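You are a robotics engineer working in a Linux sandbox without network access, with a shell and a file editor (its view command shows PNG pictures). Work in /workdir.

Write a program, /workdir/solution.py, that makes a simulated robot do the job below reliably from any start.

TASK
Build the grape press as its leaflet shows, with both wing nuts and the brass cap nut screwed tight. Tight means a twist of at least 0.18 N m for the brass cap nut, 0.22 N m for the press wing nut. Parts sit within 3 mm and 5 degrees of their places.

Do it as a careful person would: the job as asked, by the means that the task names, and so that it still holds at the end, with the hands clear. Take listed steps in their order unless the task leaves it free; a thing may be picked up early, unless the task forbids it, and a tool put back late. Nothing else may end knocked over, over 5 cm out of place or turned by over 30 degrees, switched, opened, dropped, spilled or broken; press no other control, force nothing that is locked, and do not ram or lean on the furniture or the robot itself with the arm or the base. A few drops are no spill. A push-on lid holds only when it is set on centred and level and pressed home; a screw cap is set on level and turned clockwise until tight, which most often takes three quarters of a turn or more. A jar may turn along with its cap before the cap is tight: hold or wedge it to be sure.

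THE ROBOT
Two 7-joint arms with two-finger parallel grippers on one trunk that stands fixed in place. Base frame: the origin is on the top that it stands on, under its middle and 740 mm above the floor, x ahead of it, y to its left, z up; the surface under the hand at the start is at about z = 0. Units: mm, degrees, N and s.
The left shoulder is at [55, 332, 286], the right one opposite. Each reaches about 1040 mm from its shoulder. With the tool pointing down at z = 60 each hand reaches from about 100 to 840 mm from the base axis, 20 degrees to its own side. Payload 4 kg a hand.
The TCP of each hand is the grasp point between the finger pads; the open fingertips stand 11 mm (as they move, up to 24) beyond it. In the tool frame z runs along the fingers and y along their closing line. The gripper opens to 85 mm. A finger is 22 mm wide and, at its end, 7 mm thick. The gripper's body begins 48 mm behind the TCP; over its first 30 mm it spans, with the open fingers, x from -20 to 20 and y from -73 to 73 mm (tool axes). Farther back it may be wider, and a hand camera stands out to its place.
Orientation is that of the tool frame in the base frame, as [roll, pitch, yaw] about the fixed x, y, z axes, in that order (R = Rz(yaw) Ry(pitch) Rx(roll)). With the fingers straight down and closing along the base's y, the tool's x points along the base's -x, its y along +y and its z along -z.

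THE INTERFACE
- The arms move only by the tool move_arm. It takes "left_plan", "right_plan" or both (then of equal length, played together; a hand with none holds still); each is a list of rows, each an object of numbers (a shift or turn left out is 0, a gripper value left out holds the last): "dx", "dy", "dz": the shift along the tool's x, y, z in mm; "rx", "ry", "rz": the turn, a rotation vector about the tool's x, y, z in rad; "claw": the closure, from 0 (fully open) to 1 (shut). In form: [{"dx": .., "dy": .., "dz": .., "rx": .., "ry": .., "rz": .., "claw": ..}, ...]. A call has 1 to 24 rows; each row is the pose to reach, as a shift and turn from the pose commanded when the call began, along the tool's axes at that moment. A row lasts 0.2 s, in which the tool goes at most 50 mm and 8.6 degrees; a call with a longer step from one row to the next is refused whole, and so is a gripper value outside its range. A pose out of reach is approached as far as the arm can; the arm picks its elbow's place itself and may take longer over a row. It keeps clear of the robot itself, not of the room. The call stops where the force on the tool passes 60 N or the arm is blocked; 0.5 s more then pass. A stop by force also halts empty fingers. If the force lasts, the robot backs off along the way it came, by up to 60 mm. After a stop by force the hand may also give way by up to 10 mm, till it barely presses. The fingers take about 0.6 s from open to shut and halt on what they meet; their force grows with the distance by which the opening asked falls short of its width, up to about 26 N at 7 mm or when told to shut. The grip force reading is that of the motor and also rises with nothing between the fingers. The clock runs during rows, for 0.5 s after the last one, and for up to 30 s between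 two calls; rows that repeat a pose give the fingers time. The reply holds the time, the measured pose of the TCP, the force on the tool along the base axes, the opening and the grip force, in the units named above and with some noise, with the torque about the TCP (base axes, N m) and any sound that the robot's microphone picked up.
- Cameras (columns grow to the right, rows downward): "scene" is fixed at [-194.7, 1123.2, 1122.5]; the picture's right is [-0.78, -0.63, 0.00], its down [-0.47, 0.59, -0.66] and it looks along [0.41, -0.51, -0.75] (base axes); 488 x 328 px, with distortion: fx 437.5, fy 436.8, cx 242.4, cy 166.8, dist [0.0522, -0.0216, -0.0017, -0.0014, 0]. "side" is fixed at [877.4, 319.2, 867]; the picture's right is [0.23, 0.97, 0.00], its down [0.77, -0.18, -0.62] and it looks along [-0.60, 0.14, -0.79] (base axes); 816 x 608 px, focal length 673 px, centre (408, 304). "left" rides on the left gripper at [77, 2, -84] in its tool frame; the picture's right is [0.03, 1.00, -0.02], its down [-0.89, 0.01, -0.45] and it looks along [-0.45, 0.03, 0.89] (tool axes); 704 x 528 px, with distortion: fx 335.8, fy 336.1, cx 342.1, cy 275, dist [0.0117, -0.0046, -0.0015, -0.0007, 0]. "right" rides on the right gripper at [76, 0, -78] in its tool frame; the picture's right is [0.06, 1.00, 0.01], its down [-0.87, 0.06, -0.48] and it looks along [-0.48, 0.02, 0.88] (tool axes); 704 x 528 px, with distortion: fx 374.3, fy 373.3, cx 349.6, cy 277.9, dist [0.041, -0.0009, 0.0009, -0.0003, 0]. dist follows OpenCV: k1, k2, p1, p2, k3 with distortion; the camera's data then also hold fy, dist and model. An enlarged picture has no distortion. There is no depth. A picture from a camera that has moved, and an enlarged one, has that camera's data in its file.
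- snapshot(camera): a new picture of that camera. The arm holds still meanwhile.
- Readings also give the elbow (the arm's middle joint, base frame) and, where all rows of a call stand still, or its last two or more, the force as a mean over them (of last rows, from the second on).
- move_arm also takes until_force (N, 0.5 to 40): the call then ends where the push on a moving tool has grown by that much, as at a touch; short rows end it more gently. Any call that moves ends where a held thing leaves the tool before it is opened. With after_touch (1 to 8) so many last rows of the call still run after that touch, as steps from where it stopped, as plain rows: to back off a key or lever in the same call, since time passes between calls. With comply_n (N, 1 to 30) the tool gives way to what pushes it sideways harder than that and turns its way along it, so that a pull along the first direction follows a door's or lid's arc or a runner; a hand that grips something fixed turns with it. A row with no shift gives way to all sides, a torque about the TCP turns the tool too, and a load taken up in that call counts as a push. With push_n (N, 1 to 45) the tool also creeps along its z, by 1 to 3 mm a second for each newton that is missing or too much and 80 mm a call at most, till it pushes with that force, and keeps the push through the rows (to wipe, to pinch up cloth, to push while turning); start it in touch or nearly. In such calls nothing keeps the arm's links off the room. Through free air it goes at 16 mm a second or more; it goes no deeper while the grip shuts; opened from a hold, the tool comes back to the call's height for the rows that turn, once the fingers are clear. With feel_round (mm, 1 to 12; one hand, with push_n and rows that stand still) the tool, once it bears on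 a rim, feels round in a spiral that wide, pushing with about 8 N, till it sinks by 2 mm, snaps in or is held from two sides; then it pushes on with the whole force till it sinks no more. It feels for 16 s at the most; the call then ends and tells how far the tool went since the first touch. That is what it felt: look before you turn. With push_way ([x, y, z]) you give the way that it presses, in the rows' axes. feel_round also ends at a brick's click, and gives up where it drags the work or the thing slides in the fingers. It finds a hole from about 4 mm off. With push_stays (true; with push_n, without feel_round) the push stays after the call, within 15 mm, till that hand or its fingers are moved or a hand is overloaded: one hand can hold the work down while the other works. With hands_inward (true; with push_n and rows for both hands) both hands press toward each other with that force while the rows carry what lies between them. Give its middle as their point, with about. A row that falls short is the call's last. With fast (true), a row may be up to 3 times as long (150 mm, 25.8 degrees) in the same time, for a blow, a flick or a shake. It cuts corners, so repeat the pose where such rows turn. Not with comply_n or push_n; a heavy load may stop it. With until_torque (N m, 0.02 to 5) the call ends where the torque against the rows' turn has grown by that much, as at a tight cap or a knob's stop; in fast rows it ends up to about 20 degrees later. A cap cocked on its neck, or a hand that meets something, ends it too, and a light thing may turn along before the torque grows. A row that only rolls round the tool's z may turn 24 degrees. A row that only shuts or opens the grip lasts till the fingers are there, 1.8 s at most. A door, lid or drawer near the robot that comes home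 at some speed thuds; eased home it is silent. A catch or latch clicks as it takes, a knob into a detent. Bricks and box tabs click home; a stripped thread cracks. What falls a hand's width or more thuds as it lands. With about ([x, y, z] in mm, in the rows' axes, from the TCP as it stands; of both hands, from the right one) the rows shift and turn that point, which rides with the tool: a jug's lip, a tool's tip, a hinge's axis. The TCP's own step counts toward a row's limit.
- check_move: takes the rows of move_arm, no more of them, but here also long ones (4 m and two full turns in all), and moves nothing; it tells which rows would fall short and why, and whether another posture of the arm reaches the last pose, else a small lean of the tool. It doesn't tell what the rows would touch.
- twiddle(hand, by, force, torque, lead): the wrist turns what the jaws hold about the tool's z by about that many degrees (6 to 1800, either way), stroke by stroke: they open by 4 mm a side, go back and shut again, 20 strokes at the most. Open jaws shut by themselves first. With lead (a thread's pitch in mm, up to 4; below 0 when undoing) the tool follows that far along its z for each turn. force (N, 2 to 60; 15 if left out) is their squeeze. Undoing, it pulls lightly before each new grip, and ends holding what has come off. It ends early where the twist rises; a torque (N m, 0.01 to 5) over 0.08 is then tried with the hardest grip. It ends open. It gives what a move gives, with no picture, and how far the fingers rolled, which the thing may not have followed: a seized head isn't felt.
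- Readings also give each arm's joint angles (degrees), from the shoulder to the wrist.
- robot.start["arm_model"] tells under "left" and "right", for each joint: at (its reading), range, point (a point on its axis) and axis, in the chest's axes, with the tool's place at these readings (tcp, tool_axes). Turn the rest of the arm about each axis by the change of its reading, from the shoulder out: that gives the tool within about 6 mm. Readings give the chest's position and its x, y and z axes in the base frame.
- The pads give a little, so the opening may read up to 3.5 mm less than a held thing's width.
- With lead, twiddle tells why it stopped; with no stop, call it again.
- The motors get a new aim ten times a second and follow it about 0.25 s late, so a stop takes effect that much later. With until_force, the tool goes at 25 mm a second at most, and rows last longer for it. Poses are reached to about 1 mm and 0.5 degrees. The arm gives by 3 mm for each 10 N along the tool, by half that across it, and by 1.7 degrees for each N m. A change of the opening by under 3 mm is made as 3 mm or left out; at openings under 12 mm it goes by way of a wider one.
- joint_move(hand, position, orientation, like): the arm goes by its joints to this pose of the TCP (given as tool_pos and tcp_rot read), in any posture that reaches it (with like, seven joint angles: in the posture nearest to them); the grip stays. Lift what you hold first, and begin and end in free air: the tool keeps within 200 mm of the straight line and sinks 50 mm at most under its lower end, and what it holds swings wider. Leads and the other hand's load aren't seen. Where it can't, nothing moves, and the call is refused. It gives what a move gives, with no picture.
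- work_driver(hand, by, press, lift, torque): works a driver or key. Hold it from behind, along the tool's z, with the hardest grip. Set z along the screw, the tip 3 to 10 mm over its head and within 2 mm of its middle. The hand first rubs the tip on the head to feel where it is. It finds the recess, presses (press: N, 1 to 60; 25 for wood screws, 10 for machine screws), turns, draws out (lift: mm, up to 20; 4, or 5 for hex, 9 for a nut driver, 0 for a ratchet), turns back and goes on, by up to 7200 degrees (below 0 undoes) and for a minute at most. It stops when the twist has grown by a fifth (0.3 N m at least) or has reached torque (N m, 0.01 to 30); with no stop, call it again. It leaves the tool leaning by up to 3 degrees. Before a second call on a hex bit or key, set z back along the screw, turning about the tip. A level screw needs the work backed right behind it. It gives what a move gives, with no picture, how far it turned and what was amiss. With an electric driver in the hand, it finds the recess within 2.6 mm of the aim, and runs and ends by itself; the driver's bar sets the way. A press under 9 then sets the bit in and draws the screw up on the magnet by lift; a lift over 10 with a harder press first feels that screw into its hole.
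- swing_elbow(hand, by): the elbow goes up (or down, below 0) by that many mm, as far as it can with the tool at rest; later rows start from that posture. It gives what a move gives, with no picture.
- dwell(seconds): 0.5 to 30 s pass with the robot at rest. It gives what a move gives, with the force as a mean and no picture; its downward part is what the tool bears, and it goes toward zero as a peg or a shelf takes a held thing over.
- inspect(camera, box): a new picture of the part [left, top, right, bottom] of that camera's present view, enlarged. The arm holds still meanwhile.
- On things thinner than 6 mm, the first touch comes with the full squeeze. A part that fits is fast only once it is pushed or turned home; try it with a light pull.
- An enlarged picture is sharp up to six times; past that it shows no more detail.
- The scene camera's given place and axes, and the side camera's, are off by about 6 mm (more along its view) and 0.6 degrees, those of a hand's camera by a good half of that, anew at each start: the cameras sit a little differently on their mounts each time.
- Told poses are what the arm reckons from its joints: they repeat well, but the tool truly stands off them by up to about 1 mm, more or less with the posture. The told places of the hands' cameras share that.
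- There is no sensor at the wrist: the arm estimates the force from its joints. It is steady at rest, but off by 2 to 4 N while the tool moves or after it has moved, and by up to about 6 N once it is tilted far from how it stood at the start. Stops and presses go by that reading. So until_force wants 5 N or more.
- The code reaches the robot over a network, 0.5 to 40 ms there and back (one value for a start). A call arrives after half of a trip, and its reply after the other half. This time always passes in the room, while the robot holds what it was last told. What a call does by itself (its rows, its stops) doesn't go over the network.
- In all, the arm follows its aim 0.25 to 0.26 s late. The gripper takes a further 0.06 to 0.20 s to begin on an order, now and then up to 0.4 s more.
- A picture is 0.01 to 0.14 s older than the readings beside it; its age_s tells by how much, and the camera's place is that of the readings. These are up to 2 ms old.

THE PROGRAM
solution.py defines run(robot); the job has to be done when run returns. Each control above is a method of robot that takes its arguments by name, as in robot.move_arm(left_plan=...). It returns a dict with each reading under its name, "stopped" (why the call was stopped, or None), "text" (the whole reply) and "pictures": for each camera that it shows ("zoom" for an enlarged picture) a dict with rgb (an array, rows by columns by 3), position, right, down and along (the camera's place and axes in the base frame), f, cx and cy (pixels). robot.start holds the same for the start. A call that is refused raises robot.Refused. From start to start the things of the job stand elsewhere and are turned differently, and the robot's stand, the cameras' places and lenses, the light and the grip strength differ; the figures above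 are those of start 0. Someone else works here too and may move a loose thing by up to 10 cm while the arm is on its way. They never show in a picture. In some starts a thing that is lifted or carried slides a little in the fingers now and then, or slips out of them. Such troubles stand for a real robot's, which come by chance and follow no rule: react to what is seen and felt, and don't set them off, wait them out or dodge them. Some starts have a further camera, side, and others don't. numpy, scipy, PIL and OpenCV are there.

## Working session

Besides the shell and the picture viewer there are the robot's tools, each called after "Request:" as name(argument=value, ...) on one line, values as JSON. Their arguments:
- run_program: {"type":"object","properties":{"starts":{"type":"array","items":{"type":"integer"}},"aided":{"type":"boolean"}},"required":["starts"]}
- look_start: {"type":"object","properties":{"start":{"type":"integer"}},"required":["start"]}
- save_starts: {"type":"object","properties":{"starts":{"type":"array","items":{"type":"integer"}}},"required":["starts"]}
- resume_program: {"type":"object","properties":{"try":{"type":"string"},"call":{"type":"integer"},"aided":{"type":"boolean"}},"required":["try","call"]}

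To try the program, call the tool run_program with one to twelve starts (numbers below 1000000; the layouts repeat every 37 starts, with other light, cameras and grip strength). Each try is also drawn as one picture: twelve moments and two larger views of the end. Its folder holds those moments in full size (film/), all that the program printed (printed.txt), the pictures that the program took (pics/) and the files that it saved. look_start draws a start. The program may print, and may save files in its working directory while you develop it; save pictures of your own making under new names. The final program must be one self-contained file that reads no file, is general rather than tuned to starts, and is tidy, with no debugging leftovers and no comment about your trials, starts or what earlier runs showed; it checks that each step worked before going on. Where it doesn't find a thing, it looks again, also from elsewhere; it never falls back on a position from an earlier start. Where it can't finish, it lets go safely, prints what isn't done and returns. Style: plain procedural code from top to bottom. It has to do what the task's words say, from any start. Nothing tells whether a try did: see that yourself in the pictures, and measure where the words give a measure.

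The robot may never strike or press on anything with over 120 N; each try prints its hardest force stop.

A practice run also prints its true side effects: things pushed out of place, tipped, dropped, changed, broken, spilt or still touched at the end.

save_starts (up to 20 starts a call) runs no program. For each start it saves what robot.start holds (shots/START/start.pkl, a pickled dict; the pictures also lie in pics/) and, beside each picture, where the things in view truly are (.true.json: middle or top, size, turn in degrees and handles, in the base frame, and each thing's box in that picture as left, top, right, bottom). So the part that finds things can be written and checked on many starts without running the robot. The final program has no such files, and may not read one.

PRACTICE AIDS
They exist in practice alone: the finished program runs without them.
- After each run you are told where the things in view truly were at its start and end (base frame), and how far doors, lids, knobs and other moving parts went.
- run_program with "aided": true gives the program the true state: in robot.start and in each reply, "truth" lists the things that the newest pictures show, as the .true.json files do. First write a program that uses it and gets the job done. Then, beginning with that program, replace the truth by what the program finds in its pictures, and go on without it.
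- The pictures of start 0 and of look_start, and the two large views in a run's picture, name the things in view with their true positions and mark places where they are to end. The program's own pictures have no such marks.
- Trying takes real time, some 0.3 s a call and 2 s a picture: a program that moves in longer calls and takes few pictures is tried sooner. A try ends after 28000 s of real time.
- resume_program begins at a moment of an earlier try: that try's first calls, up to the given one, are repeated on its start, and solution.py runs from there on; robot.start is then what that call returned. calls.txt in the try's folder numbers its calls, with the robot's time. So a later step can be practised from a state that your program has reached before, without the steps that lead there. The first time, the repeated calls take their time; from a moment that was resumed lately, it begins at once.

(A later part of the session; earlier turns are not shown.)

Request:
run_program(starts=[147,148,149,150,151,152,153,154,155,156,157,158])

```text
start 147: the program ran to its end; ended at 1548 s after 760 calls; force stops 0; side effects: none; picture: runs/067_start147/film.png
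truly, at the start (base frame, mm): grape press base middle [268.0, 93.0, 87.0], turned 151.0 degrees; strainer disc middle [181.0, -163.0, 2.0], turned -99.0 degrees; oak stave middle [256.0, 362.0, 50.0], turned 91.0 degrees; oak stave middle [298.0, 363.0, 50.0], turned -92.0 degrees; oak stave middle [340.0, 363.0, 50.0], turned 91.0 degrees; oak stave middle [382.0, 364.0, 50.0], turned 91.0 degrees; oak stave middle [423.0, 364.0, 50.0], turned 91.0 degrees; oak stave middle [257.0, 297.0, 50.0], turned 91.0 degrees; oak stave middle [299.0, 297.0, 50.0], turned 91.0 degrees; oak stave middle [341.0, 298.0, 50.0], turned 91.0 degrees; oak stave middle [382.0, 298.0, 50.0], turned 91.0 degrees; oak stave middle [424.0, 299.0, 50.0], turned 91.0 degrees; basket hoop middle [435.0, -164.0, 7.0], turned 153.0 degrees; press crossbar middle [643.0, 336.0, 40.0], turned 27.0 degrees; spindle handle middle [503.0, -15.0, -3.0], turned -175.0 degrees; thick washer middle [276.0, -121.0, -6.0], turned 119.0 degrees
truly, at the end (base frame, mm): grape press base middle [267.0, 93.0, 87.0], turned 152.0 degrees; strainer disc middle [262.0, 83.0, 32.0], turned -17.0 degrees; oak stave middle [220.0, 44.0, 70.0], turned -46.0 degrees; oak stave middle [272.0, 140.0, 70.0], turned 170.0 degrees; oak stave middle [252.0, 27.0, 70.0], turned -11.0 degrees; oak stave middle [304.0, 123.0, 70.0], turned 134.0 degrees; oak stave middle [212.0, 111.0, 70.0], turned 62.0 degrees; oak stave middle [237.0, 135.0, 70.0], turned 26.0 degrees; oak stave middle [205.0, 76.0, 70.0], turned 98.0 degrees; oak stave middle [287.0, 32.0, 70.0], turned 25.0 degrees; oak stave middle [319.0, 92.0, 70.0], turned -82.0 degrees; oak stave middle [313.0, 56.0, 70.0], turned 62.0 degrees; basket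 hoop middle [263.0, 84.0, 123.0], turned 151.0 degrees; press crossbar middle [263.0, 84.0, 155.0], turned -28.0 degrees; spindle handle middle [263.0, 84.0, 190.0], turned 151.0 degrees; thick washer middle [173.0, 131.0, 169.0], turned 84.0 degrees

start 148: the program ran to its end; ended at 2034 s after 945 calls; force stops 0; side effects: none; picture: runs/067_start148/film.png
truly, at the start (base frame, mm): grape press base middle [265.0, 442.0, 90.0], turned -70.0 degrees; strainer disc middle [235.0, 197.0, 11.0], turned -69.0 degrees; oak stave middle [512.0, 784.0, 55.0], turned -38.0 degrees; oak stave middle [489.0, 754.0, 55.0], turned -38.0 degrees; oak stave middle [465.0, 723.0, 55.0], turned 143.0 degrees; oak stave middle [441.0, 692.0, 55.0], turned -38.0 degrees; oak stave middle [417.0, 662.0, 55.0], turned 140.0 degrees; oak stave middle [464.0, 822.0, 55.0], turned -38.0 degrees; oak stave middle [440.0, 791.0, 55.0], turned -38.0 degrees; oak stave middle [416.0, 761.0, 55.0], turned -41.0 degrees; oak stave middle [393.0, 730.0, 55.0], turned -38.0 degrees; oak stave middle [369.0, 699.0, 55.0], turned -38.0 degrees; basket hoop middle [396.0, 248.0, 15.0], turned 88.0 degrees; press crossbar middle [225.0, 633.0, 46.0], turned 21.0 degrees; spindle handle middle [406.0, 498.0, 6.0], turned 167.0 degrees; thick washer middle [151.0, 398.0, 3.0], turned -87.0 degrees
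truly, at the end (base frame, mm): grape press base middle [265.0, 442.0, 90.0], turned -70.0 degrees; strainer disc middle [275.0, 447.0, 39.0], turned -5.0 degrees; oak stave middle [293.0, 396.0, 74.0], turned 20.0 degrees; oak stave middle [230.0, 476.0, 74.0], turned -123.0 degrees; oak stave middle [316.0, 479.0, 74.0], turned -52.0 degrees; oak stave middle [221.0, 444.0, 74.0], turned 92.0 degrees; oak stave middle [232.0, 413.0, 74.0], turned 128.0 degrees; oak stave middle [319.0, 416.0, 74.0], turned 56.0 degrees; oak stave middle [289.0, 497.0, 74.0], turned 164.0 degrees; oak stave middle [328.0, 448.0, 74.0], turned 92.0 degrees; oak stave middle [260.0, 394.0, 74.0], turned -16.0 degrees; oak stave middle [256.0, 496.0, 74.0], turned -160.0 degrees; basket hoop middle [275.0, 446.0, 123.0], turned 110.0 degrees; press crossbar middle [275.0, 446.0, 153.0], turned 110.0 degrees; spindle handle middle [276.0, 446.0, 186.0], turned -70.0 degrees; thick washer middle [307.0, 357.0, 166.0], turned 172.0 degrees

start 149: the program ran to its end; ended at 1600 s after 759 calls; force stops 0; side effects: none; picture: runs/067_start149/film.png
truly, at the start (base frame, mm): grape press base middle [365.0, 41.0, 88.0], turned -122.0 degrees; strainer disc middle [104.0, 116.0, 7.0], turned -154.0 degrees; oak stave middle [661.0, 360.0, 53.0], turned -62.0 degrees; oak stave middle [625.0, 342.0, 53.0], turned -62.0 degrees; oak stave middle [590.0, 323.0, 53.0], turned 117.0 degrees; oak stave middle [555.0, 305.0, 53.0], turned -62.0 degrees; oak stave middle [520.0, 287.0, 53.0], turned -62.0 degrees; oak stave middle [632.0, 415.0, 53.0], turned -62.0 degrees; oak stave middle [597.0, 397.0, 53.0], turned 118.0 degrees; oak stave middle [562.0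, 379.0, 53.0], turned -62.0 degrees; oak stave middle [526.0, 360.0, 53.0], turned -64.0 degrees; oak stave middle [491.0, 342.0, 53.0], turned -62.0 degrees; basket hoop middle [499.0, -228.0, 12.0], turned 96.0 degrees; press crossbar middle [302.0, 303.0, 44.0], turned -10.0 degrees; spindle handle middle [547.0, 94.0, 3.0], turned 103.0 degrees; thick washer middle [356.0, -105.0, 0.0], turned 32.0 degrees
truly, at the end (base frame, mm): grape press base middle [365.0, 41.0, 88.0], turned -122.0 degrees; strainer disc middle [373.0, 36.0, 36.0], turned 14.0 degrees; oak stave middle [402.0, 83.0, 72.0], turned 148.0 degrees; oak stave middle [409.0, -6.0, 72.0], turned -139.0 degrees; oak stave middle [345.0, -11.0, 72.0], turned 148.0 degrees; oak stave middle [377.0, -18.0, 72.0], turned 4.0 degrees; oak stave middle [369.0, 90.0, 72.0], turned -176.0 degrees; oak stave middle [323.0, 15.0, 72.0], turned -68.0 degrees; oak stave middle [427.0, 23.0, 72.0], turned 76.0 degrees; oak stave middle [424.0, 57.0, 72.0], turned 113.0 degrees; oak stave middle [338.0, 77.0, 72.0], turned -139.0 degrees; oak stave middle [320.0, 49.0, 72.0], turned -103.0 degrees; basket hoop middle [374.0, 36.0, 122.0], turned -122.0 degrees; press crossbar middle [374.0, 37.0, 152.0], turned 58.0 degrees; spindle handle middle [374.0, 37.0, 186.0], turned -121.0 degrees; thick washer middle [424.0, 117.0, 166.0], turned -119.0 degrees

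start 150: the program ran to its end; ended at 1627 s after 792 calls; force stops 0; side effects: none; picture: runs/067_start150/film.png
truly, at the start (base frame, mm): grape press base middle [308.0, 28.0, 83.0], turned -97.0 degrees; strainer disc middle [186.0, -194.0, 4.0], turned -62.0 degrees; oak stave middle [197.0, 194.0, 49.0], turned 133.0 degrees; oak stave middle [225.0, 221.0, 49.0], turned 133.0 degrees; oak stave middle [254.0, 247.0, 49.0], turned 134.0 degrees; oak stave middle [282.0, 274.0, 49.0], turned 133.0 degrees; oak stave middle [310.0, 300.0, 49.0], turned 133.0 degrees; oak stave middle [238.0, 149.0, 49.0], turned 133.0 degrees; oak stave middle [267.0, 176.0, 49.0], turned -50.0 degrees; oak stave middle [295.0, 202.0, 49.0], turned 133.0 degrees; oak stave middle [324.0, 229.0, 49.0], turned 130.0 degrees; oak stave middle [352.0, 255.0, 49.0], turned 133.0 degrees; basket hoop middle [489.0, -187.0, 8.0], turned -92.0 degrees; press crossbar middle [525.0, 270.0, 40.0], turned -36.0 degrees; spindle handle middle [494.0, -11.0, 0.0], turned -124.0 degrees; thick washer middle [313.0, -259.0, -3.0], turned 123.0 degrees
truly, at the end (base frame, mm): grape press base middle [308.0, 28.0, 83.0], turned -97.0 degrees; strainer disc middle [317.0, 26.0, 32.0], turned 131.0 degrees; oak stave middle [366.0, 5.0, 67.0], turned -115.0 degrees; oak stave middle [282.0, -13.0, 67.0], turned -43.0 degrees; oak stave middle [354.0, 66.0, 67.0], turned -43.0 degrees; oak stave middle [265.0, 16.0, 67.0], turned 102.0 degrees; oak stave middle [311.0, -27.0, 67.0], turned 173.0 degrees; oak stave middle [344.0, -20.0, 67.0], turned -151.0 degrees; oak stave middle [269.0, 49.0, 67.0], turned -114.0 degrees; oak stave middle [291.0, 74.0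, 67.0], turned -150.0 degrees; oak stave middle [324.0, 80.0, 67.0], turned 174.0 degrees; oak stave middle [370.0, 37.0, 67.0], turned 101.0 degrees; basket hoop middle [318.0, 27.0, 117.0], turned 83.0 degrees; press crossbar middle [318.0, 26.0, 146.0], turned 83.0 degrees; spindle handle middle [318.0, 26.0, 179.0], turned -97.0 degrees; thick washer middle [307.0, -67.0, 160.0], turned -4.0 degrees

start 151: the program ran to its end; ended at 1863 s after 877 calls; force stops 0; side effects: none; picture: runs/067_start151/film.png
truly, at the start (base frame, mm): grape press base middle [296.0, -35.0, 90.0], turned -96.0 degrees; strainer disc middle [530.0, -290.0, 10.0], turned -76.0 degrees; oak stave middle [447.0, 252.0, 55.0], turned -52.0 degrees; oak stave middle [479.0, 275.0, 55.0], turned -57.0 degrees; oak stave middle [511.0, 298.0, 55.0], turned 126.0 degrees; oak stave middle [558.0, 329.0, 55.0], turned 126.0 degrees; oak stave middle [575.0, 344.0, 55.0], turned 126.0 degrees; oak stave middle [483.0, 201.0, 55.0], turned 126.0 degrees; oak stave middle [515.0, 225.0, 55.0], turned 126.0 degrees; oak stave middle [547.0, 248.0, 55.0], turned 126.0 degrees; oak stave middle [579.0, 271.0, 55.0], turned 126.0 degrees; oak stave middle [611.0, 294.0, 55.0], turned 126.0 degrees; basket hoop middle [61.0, -156.0, 14.0], turned 180.0 degrees; press crossbar middle [241.0, 192.0, 46.0], turned -149.0 degrees; spindle handle middle [411.0, -166.0, 6.0], turned -142.0 degrees; thick washer middle [256.0, -437.0, 3.0], turned -169.0 degrees
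truly, at the end (base frame, mm): grape press base middle [296.0, -35.0, 90.0], turned -96.0 degrees; strainer disc middle [305.0, -35.0, 38.0], turned -122.0 degrees; oak stave middle [256.0, -14.0, 74.0], turned -114.0 degrees; oak stave middle [253.0, -48.0, 74.0], turned -78.0 degrees; oak stave middle [333.0, -82.0, 74.0], turned -150.0 degrees; oak stave middle [342.0, 5.0, 74.0], turned 138.0 degrees; oak stave middle [311.0, 19.0, 74.0], turned -5.0 degrees; oak stave middle [355.0, -57.0, 74.0], turned -114.0 degrees; oak stave middle [359.0, -24.0, 74.0], turned 102.0 degrees; oak stave middle [278.0, 11.0, 74.0], turned 30.0 degrees; oak stave middle [269.0, -76.0, 74.0], turned 138.0 degrees; oak stave middle [300.0, -90.0, 74.0], turned -6.0 degrees; basket hoop middle [306.0, -36.0, 124.0], turned 84.0 degrees; press crossbar middle [305.0, -36.0, 154.0], turned -96.0 degrees; spindle handle middle [306.0, -35.0, 187.0], turned -96.0 degrees; thick washer middle [315.0, 60.0, 168.0], turned -94.0 degrees

start 152: the program ran to its end; ended at 1607 s after 802 calls; force stops 0; side effects: none; picture: runs/067_start152/film.png
truly, at the start (base frame, mm): grape press base middle [345.0, 48.0, 102.0], turned -72.0 degrees; strainer disc middle [287.0, -111.0, 13.0], turned 69.0 degrees; oak stave middle [264.0, 299.0, 63.0], turned 98.0 degrees; oak stave middle [308.0, 305.0, 63.0], turned 98.0 degrees; oak stave middle [351.0, 311.0, 63.0], turned 98.0 degrees; oak stave middle [395.0, 318.0, 63.0], turned 98.0 degrees; oak stave middle [419.0, 308.0, 63.0], turned 97.0 degrees; oak stave middle [274.0, 231.0, 63.0], turned -83.0 degrees; oak stave middle [317.0, 237.0, 63.0], turned 98.0 degrees; oak stave middle [361.0, 243.0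, 63.0], turned 98.0 degrees; oak stave middle [404.0, 249.0, 63.0], turned 97.0 degrees; oak stave middle [448.0, 255.0, 63.0], turned 98.0 degrees; basket hoop middle [490.0, -150.0, 17.0], turned -68.0 degrees; press crossbar middle [596.0, 298.0, 53.0], turned 94.0 degrees; spindle handle middle [509.0, 0.0, 7.0], turned 125.0 degrees; thick washer middle [257.0, -233.0, 4.0], turned -111.0 degrees
truly, at the end (base frame, mm): grape press base middle [345.0, 48.0, 102.0], turned -72.0 degrees; strainer disc middle [355.0, 51.0, 44.0], turned 127.0 degrees; oak stave middle [374.0, -7.0, 84.0], turned -162.0 degrees; oak stave middle [337.0, -7.0, 84.0], turned 161.0 degrees; oak stave middle [307.0, 15.0, 84.0], turned -54.0 degrees; oak stave middle [337.0, 109.0, 84.0], turned 18.0 degrees; oak stave middle [405.0, 87.0, 84.0], turned 126.0 degrees; oak stave middle [306.0, 87.0, 84.0], turned 54.0 degrees; oak stave middle [295.0, 51.0, 84.0], turned -90.0 degrees; oak stave middle [404.0, 15.0, 84.0], turned 54.0 degrees; oak stave middle [416.0, 51.0, 84.0], turned -90.0 degrees; oak stave middle [374.0, 109.0, 84.0], turned -18.0 degrees; basket hoop middle [356.0, 51.0, 140.0], turned 107.0 degrees; press crossbar middle [355.0, 51.0, 173.0], turned 108.0 degrees; spindle handle middle [356.0, 51.0, 210.0], turned 108.0 degrees; thick washer middle [323.0, 152.0, 188.0], turned -143.0 degrees

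start 153: the program ran to its end; ended at 1510 s after 747 calls; force stops 0; side effects: none; picture: runs/067_start153/film.png
truly, at the start (base frame, mm): grape press base middle [447.0, -102.0, 94.0], turned -125.0 degrees; strainer disc middle [656.0, -200.0, 9.0], turned -160.0 degrees; oak stave middle [332.0, 158.0, 57.0], turned -78.0 degrees; oak stave middle [291.0, 150.0, 57.0], turned 105.0 degrees; oak stave middle [250.0, 142.0, 57.0], turned -77.0 degrees; oak stave middle [210.0, 133.0, 57.0], turned -78.0 degrees; oak stave middle [169.0, 125.0, 57.0], turned -78.0 degrees; oak stave middle [318.0, 222.0, 57.0], turned -78.0 degrees; oak stave middle [278.0, 214.0, 57.0], turned -78.0 degrees; oak stave middle [237.0, 205.0, 57.0], turned -78.0 degrees; oak stave middle [196.0, 197.0, 57.0], turned -78.0 degrees; oak stave middle [156.0, 189.0, 57.0], turned -78.0 degrees; basket hoop middle [663.0, 102.0, 14.0], turned 3.0 degrees; press crossbar middle [196.0, -136.0, 47.0], turned -72.0 degrees; spindle handle middle [446.0, 142.0, 4.0], turned -150.0 degrees; thick washer middle [635.0, -16.0, 1.0], turned -108.0 degrees
truly, at the end (base frame, mm): grape press base middle [447.0, -103.0, 94.0], turned -125.0 degrees; strainer disc middle [455.0, -109.0, 39.0], turned -175.0 degrees; oak stave middle [422.0, -155.0, 76.0], turned -35.0 degrees; oak stave middle [421.0, -62.0, 76.0], turned 36.0 degrees; oak stave middle [454.0, -52.0, 76.0], turned -179.0 degrees; oak stave middle [510.0, -126.0, 76.0], turned -107.0 degrees; oak stave middle [490.0, -155.0, 76.0], turned -143.0 degrees; oak stave middle [488.0, -62.0, 76.0], turned -35.0 degrees; oak stave middle [510.0, -90.0, 76.0], turned 109.0 degrees; oak stave middle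 [400.0, -91.0, 76.0], turned -107.0 degrees; oak stave middle [456.0, -166.0, 76.0], turned -179.0 degrees; oak stave middle [401.0, -127.0, 76.0], turned 109.0 degrees; basket hoop middle [455.0, -109.0, 129.0], turned 55.0 degrees; press crossbar middle [457.0, -108.0, 161.0], turned 55.0 degrees; spindle handle middle [457.0, -108.0, 196.0], turned -125.0 degrees; thick washer middle [513.0, -26.0, 175.0], turned 70.0 degrees

start 154: the program ran to its end; ended at 1742 s after 830 calls; force stops 0; side effects: none; picture: runs/067_start154/film.png
truly, at the start (base frame, mm): grape press base middle [341.0, -25.0, 91.0], turned -86.0 degrees; strainer disc middle [123.0, -178.0, 8.0], turned -148.0 degrees; oak stave middle [169.0, 184.0, 55.0], turned 121.0 degrees; oak stave middle [204.0, 205.0, 55.0], turned -61.0 degrees; oak stave middle [238.0, 226.0, 55.0], turned 121.0 degrees; oak stave middle [273.0, 247.0, 55.0], turned 121.0 degrees; oak stave middle [308.0, 268.0, 55.0], turned 121.0 degrees; oak stave middle [202.0, 129.0, 55.0], turned 121.0 degrees; oak stave middle [237.0, 150.0, 55.0], turned 121.0 degrees; oak stave middle [272.0, 172.0, 55.0], turned 121.0 degrees; oak stave middle [306.0, 193.0, 55.0], turned 121.0 degrees; oak stave middle [341.0, 214.0, 55.0], turned 119.0 degrees; basket hoop middle [560.0, -212.0, 13.0], turned -69.0 degrees; press crossbar middle [476.0, 238.0, 45.0], turned -63.0 degrees; spindle handle middle [509.0, 36.0, 3.0], turned 1.0 degrees; thick washer middle [262.0, -314.0, 1.0], turned -6.0 degrees
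truly, at the end (base frame, mm): grape press base middle [341.0, -24.0, 91.0], turned -86.0 degrees; strainer disc middle [351.0, -23.0, 37.0], turned -124.0 degrees; oak stave middle [321.0, -71.0, 74.0], turned -32.0 degrees; oak stave middle [387.0, -65.0, 74.0], turned 40.0 degrees; oak stave middle [316.0, 19.0, 74.0], turned 40.0 degrees; oak stave middle [297.0, -10.0, 74.0], turned -104.0 degrees; oak stave middle [403.0, -3.0, 74.0], turned -68.0 degrees; oak stave middle [348.0, 32.0, 74.0], turned -176.0 degrees; oak stave middle [355.0, -80.0, 74.0], turned 4.0 degrees; oak stave middle [299.0, -45.0, 74.0], turned -68.0 degrees; oak stave middle [381.0, 24.0, 74.0], turned -32.0 degrees; oak stave middle [405.0, -38.0, 74.0], turned -105.0 degrees; basket hoop middle [351.0, -23.0, 126.0], turned -86.0 degrees; press crossbar middle [350.0, -23.0, 156.0], turned -86.0 degrees; spindle handle middle [350.0, -23.0, 191.0], turned -87.0 degrees; thick washer middle [357.0, -123.0, 170.0], turned -82.0 degrees

start 155: the program ran to its end; ended at 2043 s after 932 calls; force stops 0; side effects: none; picture: runs/067_start155/film.png
truly, at the start (base frame, mm): grape press base middle [311.0, -71.0, 87.0], turned -65.0 degrees; strainer disc middle [133.0, -209.0, 4.0], turned 4.0 degrees; oak stave middle [38.0, 182.0, 51.0], turned 99.0 degrees; oak stave middle [78.0, 188.0, 51.0], turned 99.0 degrees; oak stave middle [119.0, 194.0, 51.0], turned 99.0 degrees; oak stave middle [159.0, 201.0, 51.0], turned 99.0 degrees; oak stave middle [200.0, 207.0, 51.0], turned 98.0 degrees; oak stave middle [48.0, 118.0, 51.0], turned 99.0 degrees; oak stave middle [88.0, 124.0, 51.0], turned 99.0 degrees; oak stave middle [129.0, 131.0, 51.0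], turned 102.0 degrees; oak stave middle [169.0, 137.0, 51.0], turned 99.0 degrees; oak stave middle [210.0, 144.0, 51.0], turned 99.0 degrees; basket hoop middle [565.0, -144.0, 8.0], turned -155.0 degrees; press crossbar middle [293.0, 212.0, 41.0], turned -54.0 degrees; spindle handle middle [454.0, 11.0, -1.0], turned 135.0 degrees; thick washer middle [357.0, -227.0, -4.0], turned 95.0 degrees
truly, at the end (base frame, mm): grape press base middle [310.0, -71.0, 87.0], turned -65.0 degrees; strainer disc middle [320.0, -66.0, 33.0], turned 9.0 degrees; oak stave middle [344.0, -116.0, 70.0], turned -155.0 degrees; oak stave middle [361.0, -28.0, 70.0], turned 133.0 degrees; oak stave middle [376.0, -60.0, 70.0], turned -83.0 degrees; oak stave middle [331.0, -11.0, 70.0], turned -11.0 degrees; oak stave middle [369.0, -94.0, 70.0], turned 61.0 degrees; oak stave middle [279.0, -105.0, 70.0], turned 133.0 degrees; oak stave middle [296.0, -15.0, 70.0], turned 25.0 degrees; oak stave middle [270.0, -39.0, 70.0], turned 61.0 degrees; oak stave middle [263.0, -74.0, 70.0], turned 97.0 degrees; oak stave middle [309.0, -122.0, 70.0], turned 169.0 degrees; basket hoop middle [320.0, -66.0, 123.0], turned -65.0 degrees; press crossbar middle [319.0, -66.0, 154.0], turned -65.0 degrees; spindle handle middle [379.0, 105.0, 3.0], turned 157.0 degrees; thick washer middle [278.0, 23.0, 168.0], turned -58.0 degrees
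Not done, as the handle could not be fitted. Still to be fitted: handle, cap nut

start 156: the program ran to its end; ended at 1749 s after 812 calls; force stops 0; side effects: none; picture: runs/067_start156/film.png
truly, at the start (base frame, mm): grape press base middle [294.0, 58.0, 83.0], turned -91.0 degrees; strainer disc middle [204.0, -141.0, 3.0], turned -171.0 degrees; oak stave middle [486.0, 350.0, 48.0], turned 57.0 degrees; oak stave middle [519.0, 329.0, 48.0], turned 57.0 degrees; oak stave middle [552.0, 307.0, 48.0], turned 55.0 degrees; oak stave middle [585.0, 286.0, 48.0], turned -125.0 degrees; oak stave middle [618.0, 265.0, 48.0], turned 57.0 degrees; oak stave middle [453.0, 298.0, 48.0], turned 57.0 degrees; oak stave middle [486.0, 277.0, 48.0], turned 57.0 degrees; oak stave middle [519.0, 256.0, 48.0], turned 57.0 degrees; oak stave middle [552.0, 234.0, 48.0], turned 57.0 degrees; oak stave middle [585.0, 213.0, 48.0], turned 57.0 degrees; basket hoop middle [397.0, -202.0, 7.0], turned -64.0 degrees; press crossbar middle [291.0, 301.0, 39.0], turned 164.0 degrees; spindle handle middle [473.0, -20.0, -1.0], turned -66.0 degrees; thick washer middle [137.0, -19.0, -4.0], turned -4.0 degrees
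truly, at the end (base frame, mm): grape press base middle [294.0, 57.0, 83.0], turned -91.0 degrees; strainer disc middle [304.0, 57.0, 31.0], turned 31.0 degrees; oak stave middle [253.0, 74.0, 67.0], turned 71.0 degrees; oak stave middle [302.0, 3.0, 67.0], turned 179.0 degrees; oak stave middle [355.0, 73.0, 67.0], turned -73.0 degrees; oak stave middle [271.0, 14.0, 67.0], turned -37.0 degrees; oak stave middle [335.0, 13.0, 67.0], turned -145.0 degrees; oak stave middle [305.0, 112.0, 67.0], turned -1.0 degrees; oak stave middle [336.0, 101.0, 67.0], turned -37.0 degrees; oak stave middle [252.0, 42.0, 67.0], turned 107.0 degrees; oak stave middle [273.0, 102.0, 67.0], turned -145.0 degrees; oak stave middle [355.0, 40.0, 67.0], turned 71.0 degrees; basket hoop middle [304.0, 57.0, 117.0], turned 89.0 degrees; press crossbar middle [304.0, 57.0, 147.0], turned -91.0 degrees; spindle handle middle [304.0, 57.0, 180.0], turned 89.0 degrees; thick washer middle [305.0, 152.0, 160.0], turned -4.0 degrees

start 157: the program ran to its end; ended at 2517 s after 934 calls; force stops 0; side effects: gp nut1 on the floor; picture: runs/067_start157/film.png
truly, at the start (base frame, mm): grape press base middle [162.0, 560.0, 94.0], turned -90.0 degrees; strainer disc middle [-18.0, 439.0, 10.0], turned 155.0 degrees; oak stave middle [-10.0, 800.0, 57.0], turned -84.0 degrees; oak stave middle [31.0, 802.0, 57.0], turned 93.0 degrees; oak stave middle [90.0, 805.0, 57.0], turned 92.0 degrees; oak stave middle [114.0, 806.0, 57.0], turned 93.0 degrees; oak stave middle [155.0, 808.0, 57.0], turned 93.0 degrees; oak stave middle [-7.0, 735.0, 57.0], turned -85.0 degrees; oak stave middle [34.0, 737.0, 57.0], turned 93.0 degrees; oak stave middle [75.0, 739.0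, 57.0], turned 93.0 degrees; oak stave middle [117.0, 741.0, 57.0], turned 93.0 degrees; oak stave middle [158.0, 743.0, 57.0], turned 93.0 degrees; basket hoop middle [373.0, 376.0, 14.0], turned -66.0 degrees; press crossbar middle [293.0, 793.0, 48.0], turned -66.0 degrees; spindle handle middle [348.0, 627.0, 5.0], turned -178.0 degrees; thick washer middle [160.0, 340.0, 2.0], turned -106.0 degrees
truly, at the end (base frame, mm): grape press base middle [162.0, 560.0, 94.0], turned -90.0 degrees; strainer disc middle [173.0, 562.0, 40.0], turned 15.0 degrees; oak stave middle [139.0, 515.0, 77.0], turned -36.0 degrees; oak stave middle [119.0, 578.0, 77.0], turned 72.0 degrees; oak stave middle [172.0, 503.0, 77.0], turned 179.0 degrees; oak stave middle [206.0, 607.0, 77.0], turned -36.0 degrees; oak stave middle [227.0, 578.0, 77.0], turned 107.0 degrees; oak stave middle [227.0, 543.0, 77.0], turned -108.0 degrees; oak stave middle [206.0, 514.0, 77.0], turned 36.0 degrees; oak stave middle [173.0, 617.0, 77.0], turned 180.0 degrees; oak stave middle [139.0, 606.0, 77.0], turned -145.0 degrees; oak stave middle [118.0, 543.0, 77.0], turned -72.0 degrees; basket hoop middle [173.0, 561.0, 130.0], turned -90.0 degrees; press crossbar middle [172.0, 560.0, 161.0], turned 90.0 degrees; spindle handle middle [348.0, 627.0, 5.0], turned -178.0 degrees; thick washer middle [173.0, 661.0, 175.0], turned -148.0 degrees
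Not done, as the wing nut is lost. Still to be fitted: handle, wing nut, cap nut

start 158: the program ran to its end; ended at 1774 s after 812 calls; force stops 0; side effects: none; picture: runs/067_start158/film.png
truly, at the start (base frame, mm): grape press base middle [274.0, -113.0, 84.0], turned -121.0 degrees; strainer disc middle [74.0, -142.0, 5.0], turned 80.0 degrees; oak stave middle [145.0, 214.0, 49.0], turned 59.0 degrees; oak stave middle [179.0, 194.0, 49.0], turned 59.0 degrees; oak stave middle [212.0, 173.0, 49.0], turned 59.0 degrees; oak stave middle [245.0, 153.0, 49.0], turned 59.0 degrees; oak stave middle [279.0, 133.0, 49.0], turned -125.0 degrees; oak stave middle [113.0, 162.0, 49.0], turned -125.0 degrees; oak stave middle [146.0, 141.0, 49.0], turned -118.0 degrees; oak stave middle [180.0, 121.0, 49.0], turned 59.0 degrees; oak stave middle [213.0, 100.0, 49.0], turned 59.0 degrees; oak stave middle [247.0, 80.0, 49.0], turned 59.0 degrees; basket hoop middle [387.0, -355.0, 9.0], turned -114.0 degrees; press crossbar middle [505.0, -20.0, 41.0], turned -88.0 degrees; spindle handle middle [467.0, -196.0, 0.0], turned 38.0 degrees; thick washer middle [253.0, -284.0, -3.0], turned 23.0 degrees
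truly, at the end (base frame, mm): grape press base middle [273.0, -113.0, 84.0], turned -121.0 degrees; strainer disc middle [281.0, -118.0, 33.0], turned -130.0 degrees; oak stave middle [332.0, -97.0, 68.0], turned -67.0 degrees; oak stave middle [229.0, -106.0, 68.0], turned 77.0 degrees; oak stave middle [277.0, -64.0, 68.0], turned -175.0 degrees; oak stave middle [232.0, -140.0, 68.0], turned -67.0 degrees; oak stave middle [309.0, -72.0, 68.0], turned 149.0 degrees; oak stave middle [335.0, -130.0, 68.0], turned -103.0 degrees; oak stave middle [318.0, -159.0, 68.0], turned -139.0 degrees; oak stave middle [246.0, -77.0, 68.0], turned 41.0 degrees; oak stave middle [286.0, -170.0, 68.0], turned 5.0 degrees; oak stave middle [254.0, -165.0, 68.0], turned 149.0 degrees; basket hoop middle [282.0, -118.0, 118.0], turned -121.0 degrees; press crossbar middle [282.0, -118.0, 148.0], turned 59.0 degrees; spindle handle middle [282.0, -118.0, 181.0], turned 59.0 degrees; thick washer middle [330.0, -37.0, 161.0], turned 77.0 degrees
```

```bash
cd /workdir && ls && ls runs | tail -15 && ls runs/067_start155 && cat runs/067_start155/printed.txt && cat runs/067_start157/printed.txt && wc -l src/*.py
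```

```text
dev
mk.sh
mont.py
pics
runs
shots
solution.py
src
start0
tmp
064_start146
065_start136
066_start142
067_start147
067_start148
067_start149
067_start150
067_start151
067_start152
067_start153
067_start154
067_start155
067_start156
067_start157
067_start158
calls.txt
film
film.png
pics
printed.txt
solution.py
Not done, as the handle could not be fitted. Still to be fitted: handle, cap nut
Not done, as the wing nut is lost. Still to be fitted: handle, wing nut, cap nut
   76 src/a_geom.py
  108 src/b_shapes.py
  137 src/c_parts.py
  206 src/d_arms.py
  229 src/e_vision.py
  384 src/f_survey.py
  270 src/g_plan.py
  395 src/h_run.py
 1805 total
```

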